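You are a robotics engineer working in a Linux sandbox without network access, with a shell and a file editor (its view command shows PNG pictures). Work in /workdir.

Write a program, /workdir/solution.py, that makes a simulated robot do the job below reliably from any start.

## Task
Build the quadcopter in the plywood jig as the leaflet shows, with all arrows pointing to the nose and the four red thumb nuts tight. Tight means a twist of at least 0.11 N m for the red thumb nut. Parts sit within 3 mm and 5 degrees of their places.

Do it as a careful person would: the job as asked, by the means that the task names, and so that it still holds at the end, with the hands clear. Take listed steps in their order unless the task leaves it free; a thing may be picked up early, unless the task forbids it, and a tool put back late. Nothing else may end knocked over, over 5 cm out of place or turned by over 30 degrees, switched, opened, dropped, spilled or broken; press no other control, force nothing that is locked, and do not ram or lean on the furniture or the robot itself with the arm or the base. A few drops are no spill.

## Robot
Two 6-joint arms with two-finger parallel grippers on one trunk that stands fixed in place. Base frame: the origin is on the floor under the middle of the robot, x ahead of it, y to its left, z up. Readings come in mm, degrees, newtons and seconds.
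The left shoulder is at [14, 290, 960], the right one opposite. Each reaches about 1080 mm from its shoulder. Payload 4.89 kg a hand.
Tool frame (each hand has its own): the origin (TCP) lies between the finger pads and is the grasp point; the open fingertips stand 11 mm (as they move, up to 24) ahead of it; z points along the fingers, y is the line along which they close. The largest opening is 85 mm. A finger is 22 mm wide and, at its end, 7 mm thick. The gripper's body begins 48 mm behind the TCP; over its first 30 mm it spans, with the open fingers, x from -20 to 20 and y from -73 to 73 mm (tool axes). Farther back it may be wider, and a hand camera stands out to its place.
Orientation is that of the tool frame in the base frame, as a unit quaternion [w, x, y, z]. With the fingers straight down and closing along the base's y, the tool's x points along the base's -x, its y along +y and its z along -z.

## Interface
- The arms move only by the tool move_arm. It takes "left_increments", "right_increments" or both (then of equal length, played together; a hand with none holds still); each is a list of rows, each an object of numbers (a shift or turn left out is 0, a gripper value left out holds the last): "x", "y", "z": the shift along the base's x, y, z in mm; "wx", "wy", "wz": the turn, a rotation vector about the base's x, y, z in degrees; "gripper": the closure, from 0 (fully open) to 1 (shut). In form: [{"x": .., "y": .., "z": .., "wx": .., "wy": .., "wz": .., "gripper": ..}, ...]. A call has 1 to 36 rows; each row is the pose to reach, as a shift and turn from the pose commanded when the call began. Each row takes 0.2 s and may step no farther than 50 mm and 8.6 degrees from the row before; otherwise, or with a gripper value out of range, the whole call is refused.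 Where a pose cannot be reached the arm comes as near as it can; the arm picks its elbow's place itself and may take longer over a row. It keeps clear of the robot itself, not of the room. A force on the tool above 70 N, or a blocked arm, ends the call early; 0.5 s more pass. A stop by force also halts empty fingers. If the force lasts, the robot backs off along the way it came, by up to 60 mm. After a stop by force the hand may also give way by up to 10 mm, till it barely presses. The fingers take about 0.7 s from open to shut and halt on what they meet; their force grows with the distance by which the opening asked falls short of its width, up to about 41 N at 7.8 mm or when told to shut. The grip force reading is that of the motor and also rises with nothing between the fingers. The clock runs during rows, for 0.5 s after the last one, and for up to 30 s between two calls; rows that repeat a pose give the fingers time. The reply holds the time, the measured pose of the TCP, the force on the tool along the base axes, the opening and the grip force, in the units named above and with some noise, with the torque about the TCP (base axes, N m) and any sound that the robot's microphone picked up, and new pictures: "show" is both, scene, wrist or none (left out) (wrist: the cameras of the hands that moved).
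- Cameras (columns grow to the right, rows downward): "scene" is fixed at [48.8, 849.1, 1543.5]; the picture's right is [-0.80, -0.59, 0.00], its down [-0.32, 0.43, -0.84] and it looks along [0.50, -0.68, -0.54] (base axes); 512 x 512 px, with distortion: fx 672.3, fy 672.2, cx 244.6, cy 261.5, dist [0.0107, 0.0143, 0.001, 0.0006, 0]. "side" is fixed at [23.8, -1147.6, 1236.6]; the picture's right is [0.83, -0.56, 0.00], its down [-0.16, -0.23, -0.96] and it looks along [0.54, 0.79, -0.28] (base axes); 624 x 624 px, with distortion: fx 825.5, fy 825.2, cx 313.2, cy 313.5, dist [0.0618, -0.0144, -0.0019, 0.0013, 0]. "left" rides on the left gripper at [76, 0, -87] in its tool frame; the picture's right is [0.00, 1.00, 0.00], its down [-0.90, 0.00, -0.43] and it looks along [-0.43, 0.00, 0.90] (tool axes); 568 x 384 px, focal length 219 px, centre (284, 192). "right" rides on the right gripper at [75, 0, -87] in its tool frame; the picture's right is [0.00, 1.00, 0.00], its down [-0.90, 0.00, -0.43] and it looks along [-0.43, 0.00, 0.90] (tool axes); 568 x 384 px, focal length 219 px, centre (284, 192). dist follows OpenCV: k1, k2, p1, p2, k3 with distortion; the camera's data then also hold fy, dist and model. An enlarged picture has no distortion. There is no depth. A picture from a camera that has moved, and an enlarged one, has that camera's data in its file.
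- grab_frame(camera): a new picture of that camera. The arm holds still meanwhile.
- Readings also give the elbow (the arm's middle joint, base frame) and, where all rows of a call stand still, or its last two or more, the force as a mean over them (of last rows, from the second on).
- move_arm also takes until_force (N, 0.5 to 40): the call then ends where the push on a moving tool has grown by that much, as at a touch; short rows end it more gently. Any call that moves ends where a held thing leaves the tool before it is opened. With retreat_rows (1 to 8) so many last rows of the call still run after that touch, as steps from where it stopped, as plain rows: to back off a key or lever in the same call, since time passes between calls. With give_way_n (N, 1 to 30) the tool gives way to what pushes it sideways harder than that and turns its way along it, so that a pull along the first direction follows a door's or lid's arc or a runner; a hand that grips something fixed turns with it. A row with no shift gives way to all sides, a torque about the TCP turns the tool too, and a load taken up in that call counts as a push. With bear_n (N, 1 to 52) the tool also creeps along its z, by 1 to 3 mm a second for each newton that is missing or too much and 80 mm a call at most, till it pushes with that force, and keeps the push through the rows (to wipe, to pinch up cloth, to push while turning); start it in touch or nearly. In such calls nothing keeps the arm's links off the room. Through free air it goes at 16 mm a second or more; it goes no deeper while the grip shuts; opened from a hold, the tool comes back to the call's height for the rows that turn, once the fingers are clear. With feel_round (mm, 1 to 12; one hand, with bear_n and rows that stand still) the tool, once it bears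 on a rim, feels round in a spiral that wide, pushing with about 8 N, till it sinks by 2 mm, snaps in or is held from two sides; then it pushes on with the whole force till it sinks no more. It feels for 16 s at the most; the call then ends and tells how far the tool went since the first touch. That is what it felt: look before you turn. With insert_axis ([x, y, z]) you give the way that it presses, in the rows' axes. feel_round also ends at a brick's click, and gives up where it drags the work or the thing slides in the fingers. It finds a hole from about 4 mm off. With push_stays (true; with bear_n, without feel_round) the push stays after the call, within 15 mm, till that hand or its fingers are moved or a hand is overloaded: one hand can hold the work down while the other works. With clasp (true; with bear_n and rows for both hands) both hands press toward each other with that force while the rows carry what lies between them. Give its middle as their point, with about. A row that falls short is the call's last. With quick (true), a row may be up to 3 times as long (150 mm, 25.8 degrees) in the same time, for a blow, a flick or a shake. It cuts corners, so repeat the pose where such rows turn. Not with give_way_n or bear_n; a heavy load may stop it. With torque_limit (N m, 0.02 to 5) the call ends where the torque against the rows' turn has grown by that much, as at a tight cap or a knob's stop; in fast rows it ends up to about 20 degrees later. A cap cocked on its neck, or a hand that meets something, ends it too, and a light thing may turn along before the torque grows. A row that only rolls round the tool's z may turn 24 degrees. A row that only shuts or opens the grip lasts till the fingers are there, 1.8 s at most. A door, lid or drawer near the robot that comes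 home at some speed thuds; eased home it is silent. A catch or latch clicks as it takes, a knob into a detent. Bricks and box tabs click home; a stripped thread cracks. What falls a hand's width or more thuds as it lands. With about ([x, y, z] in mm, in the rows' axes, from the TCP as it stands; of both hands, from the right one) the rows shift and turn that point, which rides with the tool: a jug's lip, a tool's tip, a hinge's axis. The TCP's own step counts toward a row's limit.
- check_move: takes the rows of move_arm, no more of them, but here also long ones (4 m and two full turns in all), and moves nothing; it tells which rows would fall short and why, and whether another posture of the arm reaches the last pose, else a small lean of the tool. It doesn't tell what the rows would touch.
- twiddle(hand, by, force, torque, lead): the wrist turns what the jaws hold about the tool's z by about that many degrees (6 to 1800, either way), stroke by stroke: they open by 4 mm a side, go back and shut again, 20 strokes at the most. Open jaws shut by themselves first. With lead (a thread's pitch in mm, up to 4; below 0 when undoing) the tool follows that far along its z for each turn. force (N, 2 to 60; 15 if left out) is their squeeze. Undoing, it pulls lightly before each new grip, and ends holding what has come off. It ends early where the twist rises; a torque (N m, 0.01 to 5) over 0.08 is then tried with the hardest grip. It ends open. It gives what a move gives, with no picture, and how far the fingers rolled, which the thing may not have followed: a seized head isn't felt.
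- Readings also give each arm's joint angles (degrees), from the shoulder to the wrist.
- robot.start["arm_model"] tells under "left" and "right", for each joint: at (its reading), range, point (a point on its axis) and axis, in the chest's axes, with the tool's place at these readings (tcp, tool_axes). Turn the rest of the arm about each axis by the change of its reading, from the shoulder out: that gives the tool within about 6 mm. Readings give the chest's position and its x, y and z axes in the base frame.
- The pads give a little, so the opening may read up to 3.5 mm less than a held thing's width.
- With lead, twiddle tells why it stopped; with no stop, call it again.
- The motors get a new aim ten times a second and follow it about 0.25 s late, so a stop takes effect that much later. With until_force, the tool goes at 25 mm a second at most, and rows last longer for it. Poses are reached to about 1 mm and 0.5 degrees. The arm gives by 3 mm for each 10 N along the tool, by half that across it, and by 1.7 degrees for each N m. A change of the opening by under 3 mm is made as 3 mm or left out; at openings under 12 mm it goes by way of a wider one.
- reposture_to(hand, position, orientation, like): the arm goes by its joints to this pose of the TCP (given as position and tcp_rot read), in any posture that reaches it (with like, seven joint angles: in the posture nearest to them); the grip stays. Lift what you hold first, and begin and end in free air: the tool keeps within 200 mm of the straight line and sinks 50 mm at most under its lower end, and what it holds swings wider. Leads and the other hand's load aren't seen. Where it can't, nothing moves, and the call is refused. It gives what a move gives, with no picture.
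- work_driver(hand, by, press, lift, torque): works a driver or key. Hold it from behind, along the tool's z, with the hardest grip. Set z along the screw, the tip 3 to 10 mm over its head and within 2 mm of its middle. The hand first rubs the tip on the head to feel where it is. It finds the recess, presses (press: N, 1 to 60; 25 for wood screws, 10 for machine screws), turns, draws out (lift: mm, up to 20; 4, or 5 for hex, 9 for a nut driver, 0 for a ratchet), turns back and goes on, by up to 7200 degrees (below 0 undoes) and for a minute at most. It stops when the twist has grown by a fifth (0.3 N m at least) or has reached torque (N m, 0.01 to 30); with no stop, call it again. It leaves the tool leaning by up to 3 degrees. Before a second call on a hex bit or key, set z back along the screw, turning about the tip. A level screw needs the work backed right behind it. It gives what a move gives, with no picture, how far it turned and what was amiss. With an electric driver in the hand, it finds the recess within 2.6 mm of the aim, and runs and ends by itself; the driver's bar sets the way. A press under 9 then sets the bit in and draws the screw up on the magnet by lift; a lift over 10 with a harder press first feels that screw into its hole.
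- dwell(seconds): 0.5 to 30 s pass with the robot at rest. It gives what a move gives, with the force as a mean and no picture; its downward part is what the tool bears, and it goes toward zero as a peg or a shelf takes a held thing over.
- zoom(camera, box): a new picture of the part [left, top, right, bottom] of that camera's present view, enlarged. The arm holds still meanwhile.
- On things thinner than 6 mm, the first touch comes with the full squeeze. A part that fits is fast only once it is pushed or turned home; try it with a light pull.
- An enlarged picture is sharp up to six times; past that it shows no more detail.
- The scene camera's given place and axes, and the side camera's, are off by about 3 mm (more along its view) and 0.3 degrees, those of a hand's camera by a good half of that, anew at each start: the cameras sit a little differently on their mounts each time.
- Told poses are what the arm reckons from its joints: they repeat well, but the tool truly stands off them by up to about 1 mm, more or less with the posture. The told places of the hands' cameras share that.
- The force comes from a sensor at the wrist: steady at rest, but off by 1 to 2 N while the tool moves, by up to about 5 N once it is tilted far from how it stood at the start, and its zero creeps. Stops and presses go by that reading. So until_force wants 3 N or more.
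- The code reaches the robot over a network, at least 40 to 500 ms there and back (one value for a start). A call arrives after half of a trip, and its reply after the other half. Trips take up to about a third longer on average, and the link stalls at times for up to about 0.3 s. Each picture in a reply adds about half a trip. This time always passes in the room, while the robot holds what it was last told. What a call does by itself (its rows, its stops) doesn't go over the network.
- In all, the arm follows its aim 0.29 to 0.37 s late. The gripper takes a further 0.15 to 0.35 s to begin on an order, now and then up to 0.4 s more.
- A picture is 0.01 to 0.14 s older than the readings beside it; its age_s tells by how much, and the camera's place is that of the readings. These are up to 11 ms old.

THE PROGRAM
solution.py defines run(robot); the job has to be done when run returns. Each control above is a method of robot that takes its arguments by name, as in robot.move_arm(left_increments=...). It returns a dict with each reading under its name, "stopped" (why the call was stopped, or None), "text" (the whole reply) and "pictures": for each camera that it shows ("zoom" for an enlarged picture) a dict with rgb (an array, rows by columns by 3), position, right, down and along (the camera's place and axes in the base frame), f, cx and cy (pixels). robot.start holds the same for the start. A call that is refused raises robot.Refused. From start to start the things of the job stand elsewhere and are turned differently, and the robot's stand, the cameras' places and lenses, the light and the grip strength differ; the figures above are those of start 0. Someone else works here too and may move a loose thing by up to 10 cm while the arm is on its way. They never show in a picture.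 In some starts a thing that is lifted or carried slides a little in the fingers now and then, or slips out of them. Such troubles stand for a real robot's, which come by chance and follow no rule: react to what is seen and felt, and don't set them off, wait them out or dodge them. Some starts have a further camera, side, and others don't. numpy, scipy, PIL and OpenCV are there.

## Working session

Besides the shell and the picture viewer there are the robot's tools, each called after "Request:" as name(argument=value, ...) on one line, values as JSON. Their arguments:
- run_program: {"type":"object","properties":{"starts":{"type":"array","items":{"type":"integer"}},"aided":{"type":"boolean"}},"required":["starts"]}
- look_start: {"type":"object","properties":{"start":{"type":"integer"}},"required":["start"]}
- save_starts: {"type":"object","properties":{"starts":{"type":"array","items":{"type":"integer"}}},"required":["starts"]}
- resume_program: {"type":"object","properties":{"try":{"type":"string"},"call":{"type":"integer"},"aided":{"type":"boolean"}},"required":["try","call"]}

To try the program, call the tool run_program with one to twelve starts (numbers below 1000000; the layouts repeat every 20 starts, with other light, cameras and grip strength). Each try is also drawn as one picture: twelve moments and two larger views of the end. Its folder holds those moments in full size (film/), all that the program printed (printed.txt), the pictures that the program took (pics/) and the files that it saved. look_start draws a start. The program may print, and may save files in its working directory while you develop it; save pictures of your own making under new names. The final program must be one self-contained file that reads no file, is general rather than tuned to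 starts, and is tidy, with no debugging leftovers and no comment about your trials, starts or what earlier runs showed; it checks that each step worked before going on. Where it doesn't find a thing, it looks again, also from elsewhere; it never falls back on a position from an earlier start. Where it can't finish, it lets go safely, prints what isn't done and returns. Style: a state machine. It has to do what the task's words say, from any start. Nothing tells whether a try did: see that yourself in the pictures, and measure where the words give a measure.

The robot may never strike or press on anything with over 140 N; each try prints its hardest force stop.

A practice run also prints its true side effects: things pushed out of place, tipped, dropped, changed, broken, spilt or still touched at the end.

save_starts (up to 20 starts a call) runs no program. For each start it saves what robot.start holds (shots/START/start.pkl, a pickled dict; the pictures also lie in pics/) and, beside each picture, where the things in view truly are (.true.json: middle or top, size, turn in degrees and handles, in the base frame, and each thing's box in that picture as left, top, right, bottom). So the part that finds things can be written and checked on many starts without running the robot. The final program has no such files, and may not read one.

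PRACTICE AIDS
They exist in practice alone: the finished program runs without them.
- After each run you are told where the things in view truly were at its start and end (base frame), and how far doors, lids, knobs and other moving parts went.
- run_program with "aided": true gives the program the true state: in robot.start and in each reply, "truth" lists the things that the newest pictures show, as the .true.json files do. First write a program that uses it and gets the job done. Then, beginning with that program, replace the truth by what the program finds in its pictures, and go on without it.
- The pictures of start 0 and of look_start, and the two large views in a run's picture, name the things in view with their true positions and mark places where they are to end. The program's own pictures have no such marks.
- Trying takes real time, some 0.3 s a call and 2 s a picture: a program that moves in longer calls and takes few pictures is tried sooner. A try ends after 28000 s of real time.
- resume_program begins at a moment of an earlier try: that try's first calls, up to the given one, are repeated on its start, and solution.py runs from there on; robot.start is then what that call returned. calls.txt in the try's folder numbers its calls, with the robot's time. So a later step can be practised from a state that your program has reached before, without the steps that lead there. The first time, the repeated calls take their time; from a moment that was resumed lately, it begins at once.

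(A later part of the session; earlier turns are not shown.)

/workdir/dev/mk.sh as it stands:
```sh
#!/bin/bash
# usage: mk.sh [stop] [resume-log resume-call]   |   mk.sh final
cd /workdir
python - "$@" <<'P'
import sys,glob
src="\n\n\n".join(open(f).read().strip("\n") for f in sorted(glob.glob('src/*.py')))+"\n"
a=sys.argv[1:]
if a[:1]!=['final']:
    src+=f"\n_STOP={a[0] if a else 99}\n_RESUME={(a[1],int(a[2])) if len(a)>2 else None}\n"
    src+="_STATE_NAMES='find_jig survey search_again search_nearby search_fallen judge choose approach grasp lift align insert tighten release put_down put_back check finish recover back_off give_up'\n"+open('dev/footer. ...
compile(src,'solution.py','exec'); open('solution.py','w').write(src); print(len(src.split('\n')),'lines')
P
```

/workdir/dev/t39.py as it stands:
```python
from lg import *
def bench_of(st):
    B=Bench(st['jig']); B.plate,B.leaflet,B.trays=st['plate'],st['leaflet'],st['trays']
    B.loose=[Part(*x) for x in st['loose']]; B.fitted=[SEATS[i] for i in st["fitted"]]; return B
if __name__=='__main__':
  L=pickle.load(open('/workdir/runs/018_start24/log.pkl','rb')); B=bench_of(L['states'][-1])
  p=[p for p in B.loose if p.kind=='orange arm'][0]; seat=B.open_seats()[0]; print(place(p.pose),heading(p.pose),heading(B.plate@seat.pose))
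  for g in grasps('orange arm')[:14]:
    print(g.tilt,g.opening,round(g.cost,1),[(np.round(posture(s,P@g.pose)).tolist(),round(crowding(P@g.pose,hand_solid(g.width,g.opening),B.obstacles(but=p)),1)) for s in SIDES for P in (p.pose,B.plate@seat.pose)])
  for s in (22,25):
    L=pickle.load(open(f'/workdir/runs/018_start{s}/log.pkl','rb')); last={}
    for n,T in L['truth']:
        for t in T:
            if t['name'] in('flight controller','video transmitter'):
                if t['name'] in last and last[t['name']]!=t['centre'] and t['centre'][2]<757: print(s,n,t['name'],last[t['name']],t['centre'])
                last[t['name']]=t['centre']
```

```bash
cd /workdir/dev; cat exp_recover.py; sed -n 120,160p footer.py; grep -n "twiddle" ../runs/022_start4[0589]/debug.txt | cut -c1-330 | head -24
```

```text
#TEMP injected drops.  _DROP: kind -> chance; _SKIP: don't recover, only record
import random as _rnd
_INJ = dict(row=None, rng=None, done=set(), n=0)
_DROPCFG = dict(chance={'stud plate': .3, 'orange arm': .25, 'blue arm': .25, 'spacer': .25, 'thumb nut': .3}, default=.35)
_lift0 = Builder.lift
def _lift(self):
    if _INJ['rng'] is None: _INJ['rng'] = _rnd.Random((_CUR['start'] or 0) * 7 + 1)
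    r = _INJ['rng']; _INJ['row'] = None; key = len(self.bench.fitted)
    if key not in _INJ['done'] and self.seat and r.random() < _DROPCFG['chance'].get(self.part.kind, _DROPCFG['default']):
        far = norm(difference(self.plan.goal, self.plan.start)[:2])
        _INJ['row'] = r.randint(2, 8 + int(far / 17)); 
    _INJ['done'].add(key)
    return _lift0(self)
Builder.lift = _lift
_play0 = Hand.play
def _play(self, poses, opening=None, **o):
    k = _INJ['row']
    if k is None or not self.held_width: return _play0(self, poses, opening, **o)
    if o: _INJ['row'] = None; return _play0(self, poses, opening, **o)
    if k >= len(poses): _INJ['row'] -= len(poses); return _play0(self, poses, opening, **o)
    _INJ['row'] = None; poses = (list(poses) + [poses[-1]] * 3)[:k + 3]
    rows = [dict(zip(("x", "y", "z", "wx", "wy", "wz"), difference(p, self.aim).round(3).tolist())) for p in poses[:36]]
    rows[min(k, len(rows) - 1)]['gripper'] = float(np.clip(1 - (self.held_width + 7) / 85, 0, 1))
    rep = self.note(self.robot.move_arm(**{f"{self.side}_increments": rows})); self.lose_track()
    _p('INJECT', _CUR['b'].part.kind, 'hand', place(self.pose)); _INJ['n'] += 1; _INJ['just'] = True
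    raise Dropped
Hand.play = _play
_give_up0 = Builder.give_up
def _give_up(self, trouble):
    if self.held is not None or not self.bench or 'blocked' in trouble or not self.bench.next_seats(): return _give_up0(self, trouble)
    seat = self.bench.next_seats()[0]; _p('SKIPPING', seat.kind, trouble)
    if seat.kind == 'stud plate': return _give_up0(self, trouble)
    self.bench.fitted.append(seat); self.tries.clear()
    P = [p for p in self.bench.loose if p.kind == seat.kind]
    if len(P) > sum(s.kind == seat.kind for s in self.bench.empty_seats()): self.bench.loose.remove(max(P, key=lambda p: p.fallen))
    return self.choose
Builder.give_up = _give_up
_choose0 = Builder.choose
def _choose(self):
    _INJ.setdefault('t0', _time.time())
    if _time.time() - _INJ['t0'] > 3000: _p('TIME IS UP'); return self.finish
    return _choose0(self)
Builder.choose = _choose
def run(robot):
    for n in _STATE_NAMES.split():
        if hasattr(Builder, n): _wrap(n)
    b = _CUR['b'] = Builder(_Robot(robot)); t0 = _time.time()
    m = _re.search(r'start(\d+)', __import__('os').getcwd()); _CUR['start'] = int(m.group(1)) if m else None; _p('START', _CUR['start'], __import__('os').getcwd())
    try:
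        if _RESUME:
            st = [s for s in _pk.load(open(_RESUME[0], 'rb'))['states'] if s['call'] == _RESUME[1]][-1]
            B = b.bench = Bench(st['jig']); B.plate, B.leaflet, B.trays = st['plate'], st['leaflet'], st['trays']
            B.loose = [Part(*x) for x in st['loose']]; B.fitted = [SEATS[i] for i in st['fitted']]
            for h in b.hands: b.hands[h].mount = st['mounts'][h]
            b.hand = b.hands[st['side']]; b.parked = st['parked']; b.find_jig = b.choose; _CUR['n'] = _RESUME[1]
        b.run()
    except Exception: print(_tb.format_exc()[-600:]); _p(_tb.format_exc())
    _pk.dump(_LOG, open('log.pkl', 'wb'))
    _p('END fitted', len(b.bench.fitted) if b.bench else None, 'real', round(_time.time() - t0), 'cpu', round(_time.process_time()), 'MB', _res.getrusage(0).ru_maxrss // 1024)
../runs/022_start40/debug.txt:353:[308  650]     twiddle {'hand': 'right', 'by': 1800, 'force': 20, 'torque': 0.125, 'lead': 0.7} pos [753.8, 11.7, 831.4] F [-0.7, -0.1, 0.0] T [-0.01, -0.08, 0.01] w 24.9 |  0
../runs/022_start40/debug.txt:355:[312  732]     twiddle {'hand': 'right', 'by': 1800, 'force': 20, 'torque': 0.125, 'lead': 0.7} pos [753.2, 11.7, 831.3] F [-0.4, 0.1, -0.3] T [0.01, -0.06, -0.02] w 24.4 | the twist at the wrist rose to the torque asked for 0
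../runs/022_start40/debug.txt:357:[313  745]     twiddle {'hand': 'right', 'by': 120, 'force': 20, 'torque': 0.2, 'lead': 0.7} pos [753.3, 11.6, 831.4] F [-0.3, 0.3, -0.5] T [-0.03, -0.03, 0.0] w 24.4 | the twist at the wrist rose to the torque asked for 0
../runs/022_start40/debug.txt:383:[332  840]     twiddle {'hand': 'right', 'by': 1800, 'force': 20, 'torque': 0.125, 'lead': 0.7} pos [817.3, 11.8, 831.7] F [-1.4, -0.6, 0.1] T [0.1, -0.17, 0.03] w 24.9 |  0
../runs/022_start40/debug.txt:385:[336  923]     twiddle {'hand': 'right', 'by': 1800, 'force': 20, 'torque': 0.125, 'lead': 0.7} pos [817.1, 11.3, 829.0] F [-1.8, 0.3, -0.1] T [-0.06, -0.23, 0.0] w 24.9 | the twist at the wrist rose to the torque asked for 0
../runs/022_start40/debug.txt:387:[337  936]     twiddle {'hand': 'right', 'by': 120, 'force': 20, 'torque': 0.2, 'lead': 0.7} pos [817.3, 11.4, 828.9] F [-1.5, 0.8, 0.1] T [-0.11, -0.21, -0.01] w 24.9 | the twist at the wrist rose to the torque asked for 0
../runs/022_start40/debug.txt:413:[356 1031]     twiddle {'hand': 'right', 'by': 1800, 'force': 20, 'torque': 0.125, 'lead': 0.7} pos [753.3, -53.0, 830.9] F [-0.9, -0.1, 0.8] T [0.03, -0.1, 0.03] w 24.9 |  0
../runs/022_start40/debug.txt:415:[360 1114]     twiddle {'hand': 'right', 'by': 1800, 'force': 20, 'torque': 0.125, 'lead': 0.7} pos [753.4, -52.8, 828.7] F [-0.8, 0.2, 1.1] T [-0.03, -0.11, 0.01] w 24.9 | the twist at the wrist rose to the torque asked for 0
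../runs/022_start40/debug.txt:417:[361 1128]     twiddle {'hand': 'right', 'by': 120, 'force': 20, 'torque': 0.2, 'lead': 0.7} pos [753.5, -52.7, 828.7] F [-1.9, 0.8, 0.4] T [-0.1, -0.26, 0.01] w 24.9 | the twist at the wrist rose to the torque asked for 0
../runs/022_start40/debug.txt:443:[382 1227]     twiddle {'hand': 'right', 'by': 1800, 'force': 20, 'torque': 0.125, 'lead': 0.7} pos [817.6, -52.9, 831.3] F [-0.8, 0.6, 0.1] T [-0.06, -0.1, 0.0] w 24.9 |  0
../runs/022_start40/debug.txt:445:[386 1309]     twiddle {'hand': 'right', 'by': 1800, 'force': 20, 'torque': 0.125, 'lead': 0.7} pos [817.2, -52.4, 827.4] F [-1.4, 0.1, 1.1] T [-0.01, -0.18, 0.03] w 24.4 | the twist at the wrist rose to the torque asked for 0
../runs/022_start40/debug.txt:447:[387 1322]     twiddle {'hand': 'right', 'by': 120, 'force': 20, 'torque': 0.2, 'lead': 0.7} pos [817.3, -52.3, 827.3] F [-0.7, 0.4, 0.1] T [-0.06, -0.07, 0.02] w 24.9 | the twist at the wrist rose to the torque asked for 0
../runs/022_start45/debug.txt:347:[303  672]     twiddle {'hand': 'right', 'by': 1800, 'force': 20, 'torque': 0.125, 'lead': 0.7} pos [753.8, 61.8, 833.5] F [0.4, -0.3, 0.3] T [0.06, 0.02, -0.01] w 24.8 |  0
../runs/022_start45/debug.txt:349:[307  753]     twiddle {'hand': 'right', 'by': 1800, 'force': 20, 'torque': 0.125, 'lead': 0.7} pos [753.2, 61.4, 831.1] F [-0.5, 0.2, -0.2] T [-0.01, -0.08, 0.01] w 24.8 | the twist at the wrist rose to the torque asked for 0
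../runs/022_start45/debug.txt:351:[308  766]     twiddle {'hand': 'right', 'by': 120, 'force': 20, 'torque': 0.2, 'lead': 0.7} pos [753.3, 61.3, 831.1] F [1.2, 0.0, 0.4] T [0.02, 0.15, 0.0] w 24.8 | the twist at the wrist rose to the torque asked for 0
../runs/022_start45/debug.txt:377:[327  862]     twiddle {'hand': 'right', 'by': 1800, 'force': 20, 'torque': 0.125, 'lead': 0.7} pos [753.5, -2.7, 831.5] F [1.0, -0.6, -0.2] T [0.09, 0.11, 0.02] w 24.8 |  0
../runs/022_start45/debug.txt:379:[331  941]     twiddle {'hand': 'right', 'by': 1800, 'force': 20, 'torque': 0.125, 'lead': 0.7} pos [753.3, -2.3, 829.1] F [-0.1, -0.1, 0.8] T [0.02, -0.03, 0.0] w 24.8 | the twist at the wrist rose to the torque asked for 0
../runs/022_start45/debug.txt:381:[332  954]     twiddle {'hand': 'right', 'by': 120, 'force': 20, 'torque': 0.2, 'lead': 0.7} pos [753.1, -2.5, 829.1] F [-0.2, 0.6, 0.3] T [-0.08, -0.04, -0.02] w 24.8 | the twist at the wrist rose to the torque asked for 0
../runs/022_start45/debug.txt:415:[362 1067]     twiddle {'hand': 'left', 'by': 1800, 'force': 20, 'torque': 0.125, 'lead': 0.7} pos [817.0, -2.1, 833.3] F [0.5, -0.2, -0.4] T [0.01, 0.07, 0.01] w 24.8 |  0
../runs/022_start45/debug.txt:417:[365 1134]     twiddle {'hand': 'left', 'by': 1800, 'force': 20, 'torque': 0.125, 'lead': 0.7} pos [817.5, -2.1, 830.7] F [0.2, 0.2, -0.6] T [-0.05, 0.01, 0.02] w 24.8 |  0
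../runs/022_start45/debug.txt:419:[368 1164]     twiddle {'hand': 'left', 'by': 1800, 'force': 20, 'torque': 0.125, 'lead': 0.7} pos [816.1, -2.0, 830.3] F [-0.1, -0.2, -0.6] T [0.01, -0.03, 0.01] w 24.8 | the twist at the wrist rose to the torque asked for 0
../runs/022_start45/debug.txt:421:[369 1177]     twiddle {'hand': 'left', 'by': 120, 'force': 20, 'torque': 0.2, 'lead': 0.7} pos [816.3, -2.0, 830.3] F [0.2, -0.1, -0.9] T [-0.01, 0.0, 0.0] w 24.8 | the twist at the wrist rose to the torque asked for 0
../runs/022_start45/debug.txt:447:[388 1269]     twiddle {'hand': 'left', 'by': 1800, 'force': 20, 'torque': 0.125, 'lead': 0.7} pos [817.5, 61.4, 830.9] F [0.4, 0.7, -0.4] T [-0.11, 0.05, 0.02] w 24.8 |  0
../runs/022_start45/debug.txt:449:[391 1334]     twiddle {'hand': 'left', 'by': 1800, 'force': 20, 'torque': 0.125, 'lead': 0.7} pos [816.8, 61.7, 830.9] F [0.1, -0.4, -0.4] T [0.05, -0.01, 0.02] w 24.8 |  0
```

```bash
cd /workdir; sed -i "s/    if key not in _INJ\['done'\] and self.seat and/    if (_CUR['start'] or 0) >= 1000 and key not in _INJ['done'] and self.seat and/; s/    if self.held is not None or not self.bench or 'blocked'/    if (_CUR['start'] or 0) < 1000 or self.held is not None or not self.bench or 'blocked'/; s/> 3000: _p/> 4200: _p/" dev/exp_recover.py; cp -r src dev/src_023; EXP=recover dev/mk.sh
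```

```text
2322 lines
```

Request:
run_program(starts=[73,46,50,52,1001,1004,1007,1013,1015,1018], aided=true)

```text
start 73: the program ran to its end; ended at 1505 s after 434 calls; force stops 0; side effects: none; picture: runs/023_start73/film.png
truly, at the start (base frame, mm): stud plate middle [851.0, 143.0, 776.0], turned 89.0 degrees; orange motor arm middle [648.0, 269.0, 766.0], turned 103.0 degrees; orange motor arm middle [829.0, 327.0, 771.0], turned -91.0 degrees; blue motor arm middle [742.0, 363.0, 771.0], turned -65.0 degrees; blue motor arm middle [896.0, 281.0, 769.0], turned 87.0 degrees; battery deck middle [863.0, -253.0, 756.0], turned -90.0 degrees; speed controller middle [723.0, -139.0, 745.0], turned -45.0 degrees; flight controller middle [1000.0, -135.0, 744.0], turned 174.0 degrees; camera pod middle [752.0, -360.0, 752.0], turned 44.0 degrees; video transmitter middle [723.0, -290.0, 756.0], turned -100.0 degrees; frame spacer middle [843.0, -66.0, 755.0], turned -48.0 degrees; frame spacer middle [618.0, 90.0, 755.0], turned 178.0 degrees; frame spacer middle [630.0, -178.0, 755.0], turned 150.0 degrees; frame spacer middle [627.0, -336.0, 755.0], turned 110.0 degrees; red thumb nut middle [648.0, -73.0, 746.0], turned -20.0 degrees; red thumb nut middle [698.0, -355.0, 746.0], turned -11.0 degrees
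truly, at the end (base frame, mm): stud plate middle [785.0, 80.0, 784.0], turned -90.0 degrees; orange motor arm middle [721.0, 145.0, 778.0], turned 135.0 degrees; orange motor arm middle [720.0, 16.0, 778.0], turned -136.0 degrees; blue motor arm middle [849.0, 15.0, 778.0], turned -45.0 degrees; blue motor arm middle [849.0, 144.0, 778.0], turned 45.0 degrees; battery deck middle [785.0, 80.0, 801.0], turned -91.0 degrees; speed controller middle [790.0, 80.0, 774.0], turned -91.0 degrees; flight controller middle [785.0, 80.0, 784.0], turned -91.0 degrees; camera pod middle [717.0, 80.0, 775.0], turned -90.0 degrees; video transmitter middle [864.0, 80.0, 779.0], turned -90.0 degrees; frame spacer middle [817.0, 111.0, 784.0], turned -95.0 degrees; frame spacer middle [753.0, 48.0, 784.0], turned -166.0 degrees; frame spacer middle [753.0, 112.0, 784.0], turned 107.0 degrees; frame spacer middle [817.0, 48.0, 784.0], turned 78.0 degrees; red thumb nut middle [817.0, 48.0, 807.0], turned 5.0 degrees; red thumb nut middle [753.0, 112.0, 807.0], turned 42.0 degrees
The quadcopter is built and its four thumb nuts are tight.

start 46: the program ran to its end; ended at 1704 s after 500 calls; force stops 0; side effects: none; picture: runs/023_start46/film.png
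truly, at the start (base frame, mm): stud plate middle [659.0, -60.0, 778.0], turned 48.0 degrees; orange motor arm middle [865.0, 438.0, 771.0], turned -141.0 degrees; orange motor arm middle [923.0, 316.0, 771.0], turned -136.0 degrees; blue motor arm middle [696.0, 388.0, 761.0], turned 37.0 degrees; blue motor arm middle [969.0, 270.0, 771.0], turned -137.0 degrees; battery deck middle [541.0, -109.0, 756.0], turned -137.0 degrees; speed controller middle [556.0, 89.0, 745.0], turned -139.0 degrees; flight controller middle [460.0, 128.0, 745.0], turned -88.0 degrees; camera pod middle [591.0, -270.0, 752.0], turned -36.0 degrees; video transmitter middle [333.0, 9.0, 756.0], turned 96.0 degrees; frame spacer middle [422.0, 2.0, 755.0], turned 146.0 degrees; frame spacer middle [524.0, 135.0, 755.0], turned -134.0 degrees; frame spacer middle [491.0, 183.0, 755.0], turned 21.0 degrees; frame spacer middle [472.0, -21.0, 755.0], turned -14.0 degrees; red thumb nut middle [455.0, 60.0, 746.0], turned -125.0 degrees; red thumb nut middle [487.0, 20.0, 746.0], turned -136.0 degrees
truly, at the end (base frame, mm): stud plate middle [718.0, 173.0, 784.0], turned -135.0 degrees; orange motor arm middle [627.0, 172.0, 778.0], turned -179.0 degrees; orange motor arm middle [717.0, 264.0, 778.0], turned 90.0 degrees; blue motor arm middle [808.0, 174.0, 778.0], turned 1.0 degrees; blue motor arm middle [718.0, 83.0, 778.0], turned -89.0 degrees; battery deck middle [718.0, 173.0, 801.0], turned -135.0 degrees; speed controller middle [721.0, 170.0, 774.0], turned -134.0 degrees; flight controller middle [717.0, 173.0, 784.0], turned -134.0 degrees; camera pod middle [669.0, 221.0, 775.0], turned -135.0 degrees; video transmitter middle [774.0, 118.0, 779.0], turned -134.0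 degrees; frame spacer middle [718.0, 128.0, 784.0], turned 87.0 degrees; frame spacer middle [673.0, 173.0, 784.0], turned -133.0 degrees; frame spacer middle [717.0, 218.0, 784.0], turned -55.0 degrees; frame spacer middle [763.0, 174.0, 784.0], turned 23.0 degrees; red thumb nut middle [763.0, 174.0, 807.0], turned -69.0 degrees; red thumb nut middle [672.0, 173.0, 807.0], turned -5.0 degrees
The quadcopter is built and its four thumb nuts are tight.

start 50: the program ran to its end; ended at 1576 s after 424 calls; force stops 0; side effects: none; picture: runs/023_start50/film.png
truly, at the start (base frame, mm): stud plate middle [745.0, -20.0, 776.0], turned -31.0 degrees; orange motor arm middle [676.0, 257.0, 769.0], turned 86.0 degrees; orange motor arm middle [829.0, 327.0, 771.0], turned -91.0 degrees; blue motor arm middle [616.0, 305.0, 761.0], turned -92.0 degrees; blue motor arm middle [894.0, 327.0, 771.0], turned -92.0 degrees; battery deck middle [887.0, -253.0, 756.0], turned -89.0 degrees; speed controller middle [710.0, -134.0, 745.0], turned 144.0 degrees; flight controller middle [616.0, -135.0, 745.0], turned -62.0 degrees; camera pod middle [749.0, -225.0, 752.0], turned -68.0 degrees; video transmitter middle [725.0, -301.0, 756.0], turned -74.0 degrees; frame spacer middle [807.0, -341.0, 755.0], turned 64.0 degrees; frame spacer middle [618.0, 101.0, 755.0], turned 145.0 degrees; frame spacer middle [784.0, -293.0, 755.0], turned 121.0 degrees; frame spacer middle [627.0, -31.0, 755.0], turned -71.0 degrees; red thumb nut middle [661.0, -256.0, 746.0], turned 130.0 degrees; red thumb nut middle [651.0, -337.0, 746.0], turned -115.0 degrees
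truly, at the end (base frame, mm): stud plate middle [785.0, 80.0, 784.0], turned -90.0 degrees; orange motor arm middle [720.0, 144.0, 778.0], turned 135.0 degrees; orange motor arm middle [722.0, 15.0, 778.0], turned -134.0 degrees; blue motor arm middle [849.0, 16.0, 778.0], turned -44.0 degrees; blue motor arm middle [848.0, 144.0, 778.0], turned 46.0 degrees; battery deck middle [785.0, 80.0, 801.0], turned -90.0 degrees; speed controller middle [790.0, 80.0, 774.0], turned -90.0 degrees; flight controller middle [785.0, 80.0, 784.0], turned -90.0 degrees; camera pod middle [716.0, 79.0, 775.0], turned -89.0 degrees; video transmitter middle [864.0, 81.0, 779.0], turned -89.0 degrees; frame spacer middle [753.0, 47.0, 784.0], turned 113.0 degrees; frame spacer middle [817.0, 48.0, 784.0], turned 127.0 degrees; frame spacer middle [753.0, 112.0, 784.0], turned 75.0 degrees; frame spacer middle [817.0, 112.0, 784.0], turned 5.0 degrees; red thumb nut middle [817.0, 48.0, 807.0], turned 165.0 degrees; red thumb nut middle [753.0, 112.0, 807.0], turned -86.0 degrees
The quadcopter is built and its four thumb nuts are tight.

start 52: the program ran to its end; ended at 1559 s after 400 calls; force stops 0; side effects: none; picture: runs/023_start52/film.png
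truly, at the start (base frame, mm): stud plate middle [913.0, -237.0, 778.0], turned -90.0 degrees; orange motor arm middle [699.0, 101.0, 767.0], turned 101.0 degrees; orange motor arm middle [879.0, 227.0, 771.0], turned -91.0 degrees; blue motor arm middle [718.0, 318.0, 771.0], turned -78.0 degrees; blue motor arm middle [944.0, 227.0, 771.0], turned -92.0 degrees; battery deck middle [913.0, -353.0, 756.0], turned -90.0 degrees; speed controller middle [783.0, -193.0, 745.0], turned -89.0 degrees; flight controller middle [770.0, -369.0, 744.0], turned -44.0 degrees; camera pod middle [691.0, -241.0, 752.0], turned 165.0 degrees; video transmitter middle [813.0, -455.0, 756.0], turned 126.0 degrees; frame spacer middle [889.0, -167.0, 755.0], turned -88.0 degrees; frame spacer middle [655.0, -197.0, 755.0], turned -8.0 degrees; frame spacer middle [677.0, -20.0, 755.0], turned -134.0 degrees; frame spacer middle [674.0, -82.0, 755.0], turned -130.0 degrees; red thumb nut middle [700.0, -391.0, 746.0], turned 82.0 degrees; red thumb nut middle [1098.0, -217.0, 746.0], turned 172.0 degrees
truly, at the end (base frame, mm): stud plate middle [835.0, -20.0, 784.0], turned -90.0 degrees; orange motor arm middle [771.0, 44.0, 778.0], turned 135.0 degrees; orange motor arm middle [770.0, -84.0, 778.0], turned -135.0 degrees; blue motor arm middle [898.0, -85.0, 778.0], turned -46.0 degrees; blue motor arm middle [900.0, 43.0, 778.0], turned 44.0 degrees; battery deck middle [835.0, -20.0, 801.0], turned -90.0 degrees; speed controller middle [840.0, -20.0, 774.0], turned -90.0 degrees; flight controller middle [835.0, -20.0, 784.0], turned -90.0 degrees; camera pod middle [766.0, -19.0, 775.0], turned -90.0 degrees; video transmitter middle [913.0, -21.0, 779.0], turned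 -91.0 degrees; frame spacer middle [867.0, 11.0, 784.0], turned -133.0 degrees; frame spacer middle [803.0, 12.0, 784.0], turned -55.0 degrees; frame spacer middle [803.0, -52.0, 784.0], turned -106.0 degrees; frame spacer middle [867.0, -52.0, 784.0], turned 169.0 degrees; red thumb nut middle [802.0, -52.0, 807.0], turned 104.0 degrees; red thumb nut middle [867.0, 12.0, 807.0], turned 11.0 degrees
The quadcopter is built and its four thumb nuts are tight.

start 1001: the program ran to its end; ended at 1674 s after 766 calls; force stops 0; side effects: quad camera on the floor; picture: runs/023_start1001/film.png
truly, at the start (base frame, mm): stud plate middle [854.0, -52.0, 777.0], turned 162.0 degrees; orange motor arm middle [652.0, 361.0, 767.0], turned -99.0 degrees; orange motor arm middle [792.0, 370.0, 771.0], turned -91.0 degrees; blue motor arm middle [743.0, 380.0, 771.0], turned -92.0 degrees; blue motor arm middle [873.0, 374.0, 771.0], turned -95.0 degrees; battery deck middle [863.0, -203.0, 756.0], turned -90.0 degrees; speed controller middle [691.0, -54.0, 745.0], turned -123.0 degrees; flight controller middle [726.0, -138.0, 745.0], turned -90.0 degrees; camera pod middle [617.0, -165.0, 752.0], turned -90.0 degrees; video transmitter middle [829.0, -290.0, 756.0], turned -97.0 degrees; frame spacer middle [616.0, 211.0, 755.0], turned -14.0 degrees; frame spacer middle [614.0, 103.0, 755.0], turned 128.0 degrees; frame spacer middle [725.0, -263.0, 755.0], turned -166.0 degrees; frame spacer middle [644.0, 67.0, 755.0], turned 115.0 degrees; red thumb nut middle [605.0, -16.0, 746.0], turned -101.0 degrees; red thumb nut middle [606.0, -117.0, 746.0], turned -172.0 degrees
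truly, at the end (base frame, mm): stud plate middle [785.0, 130.0, 784.0], turned -90.0 degrees; orange motor arm middle [721.0, 194.0, 778.0], turned 135.0 degrees; orange motor arm middle [721.0, 66.0, 778.0], turned -135.0 degrees; blue motor arm middle [849.0, 66.0, 778.0], turned -45.0 degrees; blue motor arm middle [849.0, 194.0, 778.0], turned 45.0 degrees; battery deck middle [863.0, -203.0, 756.0], turned -90.0 degrees; speed controller middle [791.0, 130.0, 775.0], turned -90.0 degrees; flight controller middle [803.0, 43.0, 772.0], turned -130.0 degrees; camera pod middle [642.0, -528.0, 13.0], turned -176.0 degrees; video transmitter middle [830.0, -287.0, 756.0], turned -95.0 degrees; frame spacer middle [616.0, 211.0, 755.0], turned -14.0 degrees; frame spacer middle [614.0, 103.0, 755.0], turned 128.0 degrees; frame spacer middle [725.0, -263.0, 755.0], turned -166.0 degrees; frame spacer middle [644.0, 67.0, 755.0], turned 115.0 degrees; red thumb nut middle [605.0, -16.0, 746.0], turned -101.0 degrees; red thumb nut middle [606.0, -116.0, 746.0], turned -172.0 degrees
Stopped because the arm is blocked.  Not fitted: 1 x video transmitter, 1 x camera pod, 4 x spacer, 1 x battery deck, 4 x thumb nut

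start 1004: the program ran to its end; ended at 1752 s after 576 calls; force stops 0; side effects: none; picture: runs/023_start1004/film.png
truly, at the start (base frame, mm): stud plate middle [804.0, -197.0, 778.0], turned 46.0 degrees; orange motor arm middle [621.0, 303.0, 764.0], turned -63.0 degrees; orange motor arm middle [783.0, 252.0, 771.0], turned -95.0 degrees; blue motor arm middle [718.0, 256.0, 771.0], turned -93.0 degrees; blue motor arm middle [848.0, 248.0, 771.0], turned -96.0 degrees; battery deck middle [898.0, -343.0, 756.0], turned -83.0 degrees; speed controller middle [668.0, -320.0, 745.0], turned 105.0 degrees; flight controller middle [710.0, -200.0, 745.0], turned -109.0 degrees; camera pod middle [658.0, -453.0, 752.0], turned 91.0 degrees; video transmitter middle [737.0, -406.0, 756.0], turned -125.0 degrees; frame spacer middle [621.0, -14.0, 755.0], turned 61.0 degrees; frame spacer middle [618.0, 87.0, 755.0], turned 26.0 degrees; frame spacer middle [613.0, -321.0, 755.0], turned 109.0 degrees; frame spacer middle [646.0, -127.0, 755.0], turned 41.0 degrees; red thumb nut middle [773.0, -331.0, 746.0], turned 162.0 degrees; red thumb nut middle [635.0, -181.0, 746.0], turned -178.0 degrees
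truly, at the end (base frame, mm): stud plate middle [785.0, -20.0, 784.0], turned -90.0 degrees; orange motor arm middle [721.0, 44.0, 778.0], turned 135.0 degrees; orange motor arm middle [721.0, -85.0, 778.0], turned -135.0 degrees; blue motor arm middle [849.0, 44.0, 778.0], turned 45.0 degrees; blue motor arm middle [850.0, -84.0, 778.0], turned -45.0 degrees; battery deck middle [785.0, -20.0, 801.0], turned -90.0 degrees; speed controller middle [790.0, -20.0, 774.0], turned -89.0 degrees; flight controller middle [785.0, -20.0, 784.0], turned -89.0 degrees; camera pod middle [716.0, -21.0, 775.0], turned -90.0 degrees; video transmitter middle [864.0, -19.0, 779.0], turned -89.0 degrees; frame spacer middle [753.0, -53.0, 784.0], turned 110.0 degrees; frame spacer middle [753.0, 12.0, 784.0], turned -50.0 degrees; frame spacer middle [817.0, -52.0, 784.0], turned 18.0 degrees; frame spacer middle [817.0, 12.0, 784.0], turned 70.0 degrees; red thumb nut middle [817.0, 12.0, 807.0], turned 177.0 degrees; red thumb nut middle [753.0, -52.0, 807.0], turned -164.0 degrees
The quadcopter is built and its four thumb nuts are tight.

start 1007: the program ran to its end; ended at 1751 s after 557 calls; force stops 0; side effects: none; picture: runs/023_start1007/film.png
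truly, at the start (base frame, mm): stud plate middle [884.0, 67.0, 776.0], turned -92.0 degrees; orange motor arm middle [736.0, 388.0, 771.0], turned -87.0 degrees; orange motor arm middle [865.0, 391.0, 771.0], turned -90.0 degrees; blue motor arm middle [801.0, 389.0, 771.0], turned -88.0 degrees; blue motor arm middle [931.0, 392.0, 771.0], turned -91.0 degrees; battery deck middle [913.0, -203.0, 756.0], turned -90.0 degrees; speed controller middle [712.0, -204.0, 745.0], turned 98.0 degrees; flight controller middle [682.0, -269.0, 744.0], turned 1.0 degrees; camera pod middle [662.0, 51.0, 752.0], turned -64.0 degrees; video transmitter middle [800.0, -282.0, 756.0], turned -90.0 degrees; frame spacer middle [781.0, -52.0, 755.0], turned 62.0 degrees; frame spacer middle [806.0, -133.0, 755.0], turned 119.0 degrees; frame spacer middle [897.0, -276.0, 755.0], turned 1.0 degrees; frame spacer middle [682.0, -47.0, 755.0], turned -152.0 degrees; red thumb nut middle [693.0, -11.0, 746.0], turned 134.0 degrees; red thumb nut middle [711.0, -137.0, 746.0], turned 164.0 degrees
truly, at the end (base frame, mm): stud plate middle [835.0, 130.0, 784.0], turned -90.0 degrees; orange motor arm middle [771.0, 194.0, 778.0], turned 135.0 degrees; orange motor arm middle [771.0, 66.0, 778.0], turned -135.0 degrees; blue motor arm middle [899.0, 66.0, 778.0], turned -45.0 degrees; blue motor arm middle [899.0, 194.0, 778.0], turned 45.0 degrees; battery deck middle [835.0, 130.0, 801.0], turned -90.0 degrees; speed controller middle [840.0, 130.0, 774.0], turned -90.0 degrees; flight controller middle [835.0, 130.0, 784.0], turned -90.0 degrees; camera pod middle [767.0, 130.0, 775.0], turned -90.0 degrees; video transmitter middle [914.0, 129.0, 779.0], turned -91.0 degrees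; frame spacer middle [803.0, 162.0, 784.0], turned 47.0 degrees; frame spacer middle [867.0, 98.0, 784.0], turned 155.0 degrees; frame spacer middle [868.0, 162.0, 784.0], turned 31.0 degrees; frame spacer middle [803.0, 98.0, 784.0], turned -99.0 degrees; red thumb nut middle [803.0, 162.0, 807.0], turned 56.0 degrees; red thumb nut middle [867.0, 162.0, 807.0], turned 130.0 degrees
The quadcopter is built and its four thumb nuts are tight.

start 1013: the program ran to its end; ended at 1715 s after 506 calls; force stops 0; side effects: none; picture: runs/023_start1013/film.png
truly, at the start (base frame, mm): stud plate middle [851.0, 143.0, 776.0], turned 89.0 degrees; orange motor arm middle [648.0, 269.0, 766.0], turned 103.0 degrees; orange motor arm middle [829.0, 327.0, 771.0], turned -91.0 degrees; blue motor arm middle [742.0, 363.0, 771.0], turned -65.0 degrees; blue motor arm middle [896.0, 281.0, 769.0], turned 87.0 degrees; battery deck middle [863.0, -253.0, 756.0], turned -90.0 degrees; speed controller middle [723.0, -139.0, 745.0], turned -45.0 degrees; flight controller middle [1000.0, -135.0, 744.0], turned 174.0 degrees; camera pod middle [752.0, -360.0, 752.0], turned 44.0 degrees; video transmitter middle [723.0, -290.0, 756.0], turned -100.0 degrees; frame spacer middle [843.0, -66.0, 755.0], turned -48.0 degrees; frame spacer middle [618.0, 90.0, 755.0], turned 178.0 degrees; frame spacer middle [630.0, -178.0, 755.0], turned 150.0 degrees; frame spacer middle [627.0, -336.0, 755.0], turned 110.0 degrees; red thumb nut middle [648.0, -73.0, 746.0], turned -20.0 degrees; red thumb nut middle [698.0, -355.0, 746.0], turned -11.0 degrees
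truly, at the end (base frame, mm): stud plate middle [785.0, 80.0, 784.0], turned -90.0 degrees; orange motor arm middle [721.0, 143.0, 778.0], turned 135.0 degrees; orange motor arm middle [721.0, 15.0, 778.0], turned -135.0 degrees; blue motor arm middle [850.0, 16.0, 778.0], turned -44.0 degrees; blue motor arm middle [848.0, 144.0, 778.0], turned 46.0 degrees; battery deck middle [785.0, 80.0, 801.0], turned -90.0 degrees; speed controller middle [790.0, 80.0, 774.0], turned -89.0 degrees; flight controller middle [785.0, 80.0, 784.0], turned -89.0 degrees; camera pod middle [716.0, 79.0, 775.0], turned -89.0 degrees; video transmitter middle [863.0, 80.0, 779.0], turned -89.0 degrees; frame spacer middle [817.0, 112.0, 784.0], turned -92.0 degrees; frame spacer middle [817.0, 48.0, 784.0], turned -134.0 degrees; frame spacer middle [753.0, 48.0, 784.0], turned -166.0 degrees; frame spacer middle [753.0, 111.0, 784.0], turned 153.0 degrees; red thumb nut middle [753.0, 48.0, 807.0], turned 12.0 degrees; red thumb nut middle [753.0, 112.0, 807.0], turned 35.0 degrees
The quadcopter is built and its four thumb nuts are tight.

start 1015: the program ran to its end; ended at 2036 s after 632 calls; force stops 0; side effects: none; picture: runs/023_start1015/film.png
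truly, at the start (base frame, mm): stud plate middle [649.0, -2.0, 774.0], turned 123.0 degrees; orange motor arm middle [778.0, 438.0, 767.0], turned -122.0 degrees; orange motor arm middle [913.0, 346.0, 771.0], turned -134.0 degrees; blue motor arm middle [869.0, 427.0, 771.0], turned 69.0 degrees; blue motor arm middle [960.0, 302.0, 771.0], turned -135.0 degrees; battery deck middle [537.0, -117.0, 756.0], turned -135.0 degrees; speed controller middle [556.0, 69.0, 745.0], turned -141.0 degrees; flight controller middle [504.0, 30.0, 745.0], turned -135.0 degrees; camera pod middle [454.0, -33.0, 752.0], turned -142.0 degrees; video transmitter middle [390.0, -52.0, 756.0], turned 45.0 degrees; frame spacer middle [511.0, 119.0, 755.0], turned 66.0 degrees; frame spacer middle [517.0, 229.0, 755.0], turned -23.0 degrees; frame spacer middle [705.0, -132.0, 755.0], turned -109.0 degrees; frame spacer middle [346.0, 3.0, 755.0], turned -16.0 degrees; red thumb nut middle [590.0, 255.0, 746.0], turned 60.0 degrees; red thumb nut middle [486.0, 169.0, 746.0], turned -61.0 degrees
truly, at the end (base frame, mm): stud plate middle [717.0, 174.0, 784.0], turned -135.0 degrees; orange motor arm middle [627.0, 172.0, 778.0], turned -179.0 degrees; orange motor arm middle [716.0, 264.0, 778.0], turned 91.0 degrees; blue motor arm middle [808.0, 175.0, 778.0], turned 2.0 degrees; blue motor arm middle [718.0, 83.0, 778.0], turned -90.0 degrees; battery deck middle [717.0, 173.0, 801.0], turned -135.0 degrees; speed controller middle [721.0, 170.0, 774.0], turned -134.0 degrees; flight controller middle [717.0, 174.0, 784.0], turned -134.0 degrees; camera pod middle [668.0, 221.0, 775.0], turned -134.0 degrees; video transmitter middle [774.0, 118.0, 779.0], turned -134.0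 degrees; frame spacer middle [718.0, 128.0, 784.0], turned -127.0 degrees; frame spacer middle [673.0, 173.0, 784.0], turned -23.0 degrees; frame spacer middle [717.0, 218.0, 784.0], turned -164.0 degrees; frame spacer middle [763.0, 174.0, 784.0], turned 149.0 degrees; red thumb nut middle [718.0, 128.0, 807.0], turned 104.0 degrees; red thumb nut middle [763.0, 174.0, 807.0], turned -61.0 degrees
The quadcopter is built and its four thumb nuts are tight.

start 1018: the program ran to its end; ended at 1890 s after 650 calls; force stops 0; side effects: none; picture: runs/023_start1018/film.png
truly, at the start (base frame, mm): stud plate middle [752.0, -19.0, 776.0], turned -177.0 degrees; orange motor arm middle [646.0, 280.0, 762.0], turned -71.0 degrees; orange motor arm middle [813.0, 332.0, 771.0], turned -88.0 degrees; blue motor arm middle [748.0, 329.0, 771.0], turned -86.0 degrees; blue motor arm middle [878.0, 335.0, 771.0], turned -89.0 degrees; battery deck middle [874.0, -292.0, 756.0], turned -88.0 degrees; speed controller middle [658.0, -148.0, 745.0], turned -141.0 degrees; flight controller middle [617.0, 126.0, 745.0], turned -154.0 degrees; camera pod middle [741.0, -229.0, 752.0], turned 2.0 degrees; video transmitter middle [743.0, -293.0, 756.0], turned -80.0 degrees; frame spacer middle [730.0, -163.0, 755.0], turned -68.0 degrees; frame spacer middle [631.0, -233.0, 755.0], turned 150.0 degrees; frame spacer middle [663.0, -222.0, 755.0], turned -57.0 degrees; frame spacer middle [648.0, -1.0, 755.0], turned 87.0 degrees; red thumb nut middle [887.0, -84.0, 746.0], turned -60.0 degrees; red thumb nut middle [649.0, -87.0, 746.0], turned 85.0 degrees
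truly, at the end (base frame, mm): stud plate middle [785.0, 80.0, 784.0], turned -90.0 degrees; orange motor arm middle [722.0, 145.0, 778.0], turned 134.0 degrees; orange motor arm middle [721.0, 16.0, 778.0], turned -136.0 degrees; blue motor arm middle [848.0, 15.0, 778.0], turned -46.0 degrees; blue motor arm middle [850.0, 143.0, 778.0], turned 45.0 degrees; battery deck middle [785.0, 80.0, 801.0], turned -90.0 degrees; speed controller middle [790.0, 80.0, 774.0], turned -91.0 degrees; flight controller middle [785.0, 80.0, 784.0], turned -91.0 degrees; camera pod middle [717.0, 80.0, 775.0], turned -90.0 degrees; video transmitter middle [864.0, 79.0, 779.0], turned -90.0 degrees; frame spacer middle [753.0, 48.0, 784.0], turned -38.0 degrees; frame spacer middle [817.0, 48.0, 784.0], turned 151.0 degrees; frame spacer middle [753.0, 112.0, 784.0], turned -104.0 degrees; frame spacer middle [817.0, 112.0, 784.0], turned 160.0 degrees; red thumb nut middle [753.0, 48.0, 807.0], turned -144.0 degrees; red thumb nut middle [817.0, 48.0, 807.0], turned -86.0 degrees
The quadcopter is built and its four thumb nuts are tight.
```

```bash
cd /workdir/dev; python epi.py 023 2>&1 | cut -c1-600 | head -80
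```

```text
--- 023_start1001
 50-74 orange arm: take nearby (blue)take
 129-148 speed controller: take INJ id.97/0
 166-187 flight controller: take INJ GONE id.60/179
 187-496 flight controller: pinch179>90 nearby id.67/179 pinch179>90 nearby id.67/179 pinch179>180 id.71/180 pinch180>90 id-*3 again*3 id-*3 again*2 give_up SKIP:ntroller was not found
 496-765 camera pod: take INJ id-*21 (video)relay back_off*2 put_back (video)relay back_off*2 put_back (video)relay back_off*2 put_back (video)relay REFUSED back_off give_up put_back
   END fitted 7 real 1387 cpu 221 MB 345
--- 023_start1004
 30-48 stud plate: take INJ id.77/0
 85-114 orange arm: take*2 INJ id- id.50/90
 114-173 orange arm: pinch90>90 id.79/91 pinch91>0 id.73/5 take
 249-267 camera pod: take INJ id.85/0
 303-321 spacer: take INJ id.90/0
 483-501 thumb nut: take INJ id.78/172
 501-576 thumb nut: pinch172>90 nearby id.78/169 pinch169>90 id.83/91 pinch91>0 id.94/0 take
   END fitted 18 real 2465 cpu 213 MB 290
--- 023_start1007
 68-86 orange arm: take INJ id.73/0
 124-142 blue arm: take INJ id.82/86
 142-180 blue arm: pinch86>0 id.76/5 take
 199-217 flight controller: take INJ id.90/0
 235-264 camera pod: take*2 nearby take
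 264-297 video transmitter: relay take
 315-327 spacer: take INJ
 327-345 spacer: take INJ id.91/0
 383-401 battery deck: take INJ id.90/8
 474-515 thumb nut: relay take
 515-557 thumb nut: relay take
   END fitted 18 real 2467 cpu 128 MB 301
--- 023_start1013
 30-49 stud plate: take SLIP id.79/4
 104-128 blue arm: take nearby take
 164-203 flight controller: relay id.92/0 take
 257-275 spacer: take INJ id.93/0
 294-313 spacer: take INJ id.00/0
 313-351 spacer: pinch0>0 id.92/0 take
 411-429 thumb nut: take INJ id.95/0
   END fitted 18 real 2416 cpu 176 MB 272
--- 023_start1015
 161-179 camera pod: take INJ id.97/0
 179-199 camera pod: take*2 SLIP id.98/0
 236-255 spacer: take INJ id.91/0
 309-327 spacer: take INJ id.92/0
 345-363 battery deck: take INJ id.84/0
 429-447 thumb nut: take INJ id.87/177
 447-607 thumb nut: pinch177>90 id.81/93 pinch93>90 id.79/95 pinch95>0 id.79/177 pinch177>90 id.81/90 pinch90>90 id.76/94 pinch94>0 id.75/176 pinch176>90 id.93/0 take
   END fitted 18 real 2642 cpu 314 MB 292
--- 023_start1018
 30-47 stud plate: take INJ id.89/4
 85-103 orange arm: take INJ id.74/91
 103-140 orange arm: pinch91>0 id.84/5 take
 159-177 blue arm: take INJ id.65/90
 177-233 blue arm: pinch90>90 id.83/86 pinch86>0 id.70/5 take
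 233-251 speed controller: take INJ id.97/0
 306-324 video transmitter: take INJ id.95/0
 324-358 video transmitter: pinch0>0*2 nearby id.97/0 take
 450-471 thumb nut: take INJ GONE id.96/0
 495-513 thumb nut: take INJ id.88/176
 513-579 thumb nut: pinch176>90 id.88/89 pinch89>0 id.92/0 take
 579-597 thumb nut: take INJ id.91/0
   END fitted 18 real 2600 cpu 201 MB 348
--- 023_start46
 49-91 orange arm: take put_back (blue)take
 91-109 blue arm: take SLIP id.69/0
 376-394 thumb nut: take SLIP id.89/174
 394-475 thumb nut: pinch174>90 id.81/95 pinch95>90 id.83/93 pinch93>0 id.94/0 take
   END fitted 18 real 2397 cpu 174 MB 274
--- 023_start50
 48-73 orange arm: take SLIP id- id.80/5
 220-248 spacer: take REALIGN
   END fitted 18 real 2224 cpu 95 MB 265
--- 023_start52
 358-400 thumb nut: relay take
   END fitted 18 real 2258 cpu 82 MB 204
--- 023_start73
 68-86 orange arm: take SLIP id.72/0
 159-198 flight controller: relay id.98/0 take
 270-298 spacer: take REALIGN
   END fitted 18 real 2252 cpu 96 MB 269
```

```bash
cd /workdir/dev; cat show.sh; . ./show.sh; show 023_start1001 180 330 | cut -c1-330 | grep -v "text\b" | head -90
```

```text
show () 
{ 
    awk -F'[][ ]+' -v a=$2 -v b=$3 '$2>=a && $2<=b' ../runs/$1/debug.txt | grep -v "stock\|strays" | sed 's/  */ /g; s/\[ /[/g; s/move_arm {.until_force.: /feel /' | cut -c1-${4:-170}
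}
[187 415] identify 0.60 at [-3. 73. 4.] lean 179 err [-0.8 0.5 1. ] true tilt 180
[187 415] judge
[187 415] == flight controller to spot [109. -30. 20.] right tilt -135 open 61 cost 21.3 score 0.60 [-3. 73. 4.] Pinch(point=(0, 0, 2), axis='x', width=39, deeper=2.0) le
[190 438] attitude 0.23 v 84
[190 438] search_nearby
[190 438] search_fallen
[199 452] identify 0.67 at [-3. 72. 4.] lean 179 err [-0.1 1.1 1.2] true tilt 180
[199 452] == flight controller to spot [109. -30. 20.] right tilt 135 open 61 cost 25.2 score 0.67 [-3. 72. 5.] Pinch(point=(0, 0, 2), axis='x', width=39, deeper=2.0) lea
[201 467] attitude 0.08 v 90
[201 467] search_nearby
[201 467] search_fallen
[210 482] identify 0.67 at [-4. 72. 4.] lean 179 err [0.3 1.2 1.3] true tilt 180
[210 482] == flight controller to spot [-15. -90. 8.] left tilt -135 open 53 cost 8.9 score 0.67 [-4. 72. 5.] Pinch(point=(0, 0, 2), axis='y', width=39, deeper=2.0) lean 
[213 508] attitude 0.39 v 96
[214 511] grasp
[215 515] feel 5} pos [783.5, 51.9, 777.4] F [-3.2, -0.3, 1.2] T [-0.01, -0.2, -0.18] w 52.8 | 15
[216 517] shut 39.2 for 39
[216 517] width 39.2
[216 517] lift
[217 519] put_down
[220 533] feel 4} pos [806.5, 225.8, 778.1] F [1.9, 0.7, 0.4] T [-0.1, 0.21, -0.08] w 39.2 | stopped in row 13 16
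[220 533] release
[222 538] search_fallen
[231 552] identify 0.71 at [-16. -91. 4.] lean 180 err [-1. 0.5 0.9] true tilt 180
[231 552] == flight controller to spot [-12. 93. 20.] left tilt 135 open 53 cost 9.3 score 0.71 [-16. -91. 4.] Pinch(point=(0, 0, 4.5), axis='x', width=39, deeper=2.0) le
[233 568] attitude 0.77 v 102
[234 571] grasp
[235 575] feel 5} pos [796.6, 227.3, 775.4] F [-0.7, -0.2, 1.7] T [0.17, 0.06, 0.02] w 53.2 | 15
[236 578] shut 38.8 for 39
[236 578] width 38.8
[236 578] lift
[237 580] put_down
[239 592] feel 4} pos [786.8, 26.2, 779.8] F [-3.3, -0.3, 2.0] T [-0.02, -0.23, -0.2] w 38.8 | stopped in row 15 16
[239 592] release
[241 596] search_fallen
[255 627] identify None
[278 675] identify None
[292 707] identify None
[328 772] search_again
```

```bash
cd /workdir/dev; awk -F'[][ ]+' '$2>=690' ../runs/023_start1001/debug.txt | cut -c1-420 | grep -v "fit#" | head -50; cat t61.py t66.py
```

```text
[690 1480]     strays camera pod v [351, 352, 353] 2s 
[690 1480]     identify None
[693 1484]     strays camera pod v [354, 355] 1s 0.52 at [ -23. -414.   22.] lean 124 err [ 167.9 1072.4  761.8] true tilt 180
[699 1495]     strays camera pod v [356, 357, 358] 2s 
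[699 1495]     identify None
[699 1495] == video transmitter to spot [ 2. 90.  0.] right tilt 0 open 46 cost 2.6 score 0.81 [-46. 417.   3.]
[704 1511] grasp
[705 1515]     move_arm {'until_force': 5} pos [811.4, -287.0, 768.1] F [-0.6, 1.4, 1.0] T [-0.22, -0.08, 0.01] w 46.5 |  14
[706 1517]     shut 31.8 for 32
[706 1517]     width 31.8
[706 1517] lift
[708 1519] put_down
[709 1527] back_off
[710 1529] back_off
[711 1530] put_back
[711 1530] put_down
[714 1542]     move_arm {'until_force': 4} pos [812.5, -286.8, 766.0] F [-0.1, 1.2, 0.8] T [-0.18, -0.02, 0.02] w 32.5 | stopped in row 16  17
[714 1542] release
[716 1546] == video transmitter to spot [ 2. 90.  0.] right tilt 0 open 39 cost 7.2 score 0.81 [-46. 418.   2.]
[720 1552] grasp
[721 1556]     move_arm {'until_force': 5} pos [811.7, -287.1, 768.0] F [-0.4, 1.8, 0.5] T [-0.27, -0.06, 0.02] w 38.1 |  14
[722 1558]     shut 31.8 for 32
[722 1558]     width 31.8
[722 1558] lift
[724 1560] put_down
[725 1567] back_off
[726 1569] back_off
[727 1571] put_back
[727 1571] put_down
[730 1582]     move_arm {'until_force': 4} pos [812.3, -286.8, 766.8] F [-1.5, 1.5, 1.3] T [-0.22, -0.21, 0.02] w 32.9 | stopped in row 16  17
[730 1582] release
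[732 1587] == video transmitter to spot [ 2. 90.  0.] right tilt 0 open 46 cost 10.3 score 0.81 [-46. 418.   2.]
[736 1592] grasp
[737 1597]     move_arm {'until_force': 5} pos [812.5, -286.3, 768.0] F [-0.3, 1.1, 0.3] T [-0.17, -0.05, 0.02] w 46.5 |  14
[738 1599]     shut 31.8 for 32
[738 1599]     width 31.8
[738 1599] lift
[740 1602] put_down
[741 1609] back_off
[742 1611] back_off
[743 1613] put_back
[743 1613] put_down
[746 1624]     move_arm {'until_force': 4} pos [814.3, -286.4, 764.1] F [-0.5, 1.0, 1.9] T [-0.15, -0.09, 0.02] w 31.8 | stopped in row 16  18
[746 1624] release
[748 1629] == video transmitter to spot [-15. 107.   0.] right tilt -10 open 46 cost 14.2 score 0.81 [-47. 416.   2.]
[752 1634] grasp
[753 1639]     move_arm {'until_force': 5} pos [811.5, -286.0, 769.3] F [-1.2, 1.8, 1.2] T [-0.26, -0.12, -0.04] w 45.8 |  14
[754 1641]     shut 31.8 for 32
[754 1641]     width 31.8
[754 1641] lift
# show strays results:  t61.py RUN:call ...
from t39 import *
def paint(view,kind,pose,col=(0,255,0),im=None):
    im=(255*(view.rgb/255.)**.75).astype(np.uint8) if im is None else im
    for l in MODELS[kind].lumps:
        h=cv2.convexHull((view.project(apply(pose,l.corners))*16).astype(np.int32)); cv2.polylines(im,[h],True,col,1,cv2.LINE_AA,4)
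    return im
_L={}
def case(a):
    run,call=a.split(':'); run=run if '_' in run else '021_start'+run
    if run not in _L: _L.clear(); _L[run]=load(run)
    L=_L[run]; s=min(L['strays'],key=lambda s:abs(s['call']-int(call))); return s,[L['V'][i] for i in s['views']],bench_of(s['state']),L
if __name__=='__main__':
    ims=[]
    for a in sys.argv[1:]:
        s,V,B,L=case(a); print(a,s['call'],s['kind'],[round(x[0],2) for x in s['found']],len(V))
        for v in V[:3]:
            im=paint(v,s['kind'],s['found'][0][1]) if s['found'] else (255*(v.rgb/255.)**.75).astype(np.uint8)
            cv2.putText(im,f'{a} v{v.n}',(3,14),0,.5,(255,255,0),1); ims.append(im)
    mont(ims,3,'/workdir/v/a.png')
# show the view of a plan with the fingers drawn at the grasp:  RUN:call
from t61 import *
ims=[]
for a in sys.argv[1:]:
    s,V,B,L=case(a); call=int(a.split(':')[1]); q=min(L['plans'],key=lambda q:abs(q['call']-call))
    n=next(i for i,d in enumerate(L['views']) if d['call']>q['call'])
    for v in (L['V'][n-3],L['V'][n-1],L['V'][n]):
        im=paint(v,q['kind'],q['start'])
        for b in gripper_blocks(q['opening'])[2:4]:
            cv2.polylines(im,[cv2.convexHull(v.project(apply(q['start']@q['grasp'],corner_points([b]))).astype(np.int32))],True,(255,0,255),1)
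        ims.append(im)
    T=[(n,t) for n,TT in L['truth'] if q['call']<=n<q['call']+14 for t in TT if NAME.get(t['name'])==q['kind']]; last=None
    c=apply(q['start'],CENTRE[q['kind']]); print('start',c,'goal',apply(q['goal'],CENTRE[q['kind']]))
    for n,t in T:
        if norm(c-t['centre'])<40 and (t['centre'],t['tilt'])!=last: print('  ',n,t['centre'],t['tilt'],t['yaw']); last=(t['centre'],t['tilt'])
mont(ims,3,'/workdir/v/a.png')
```

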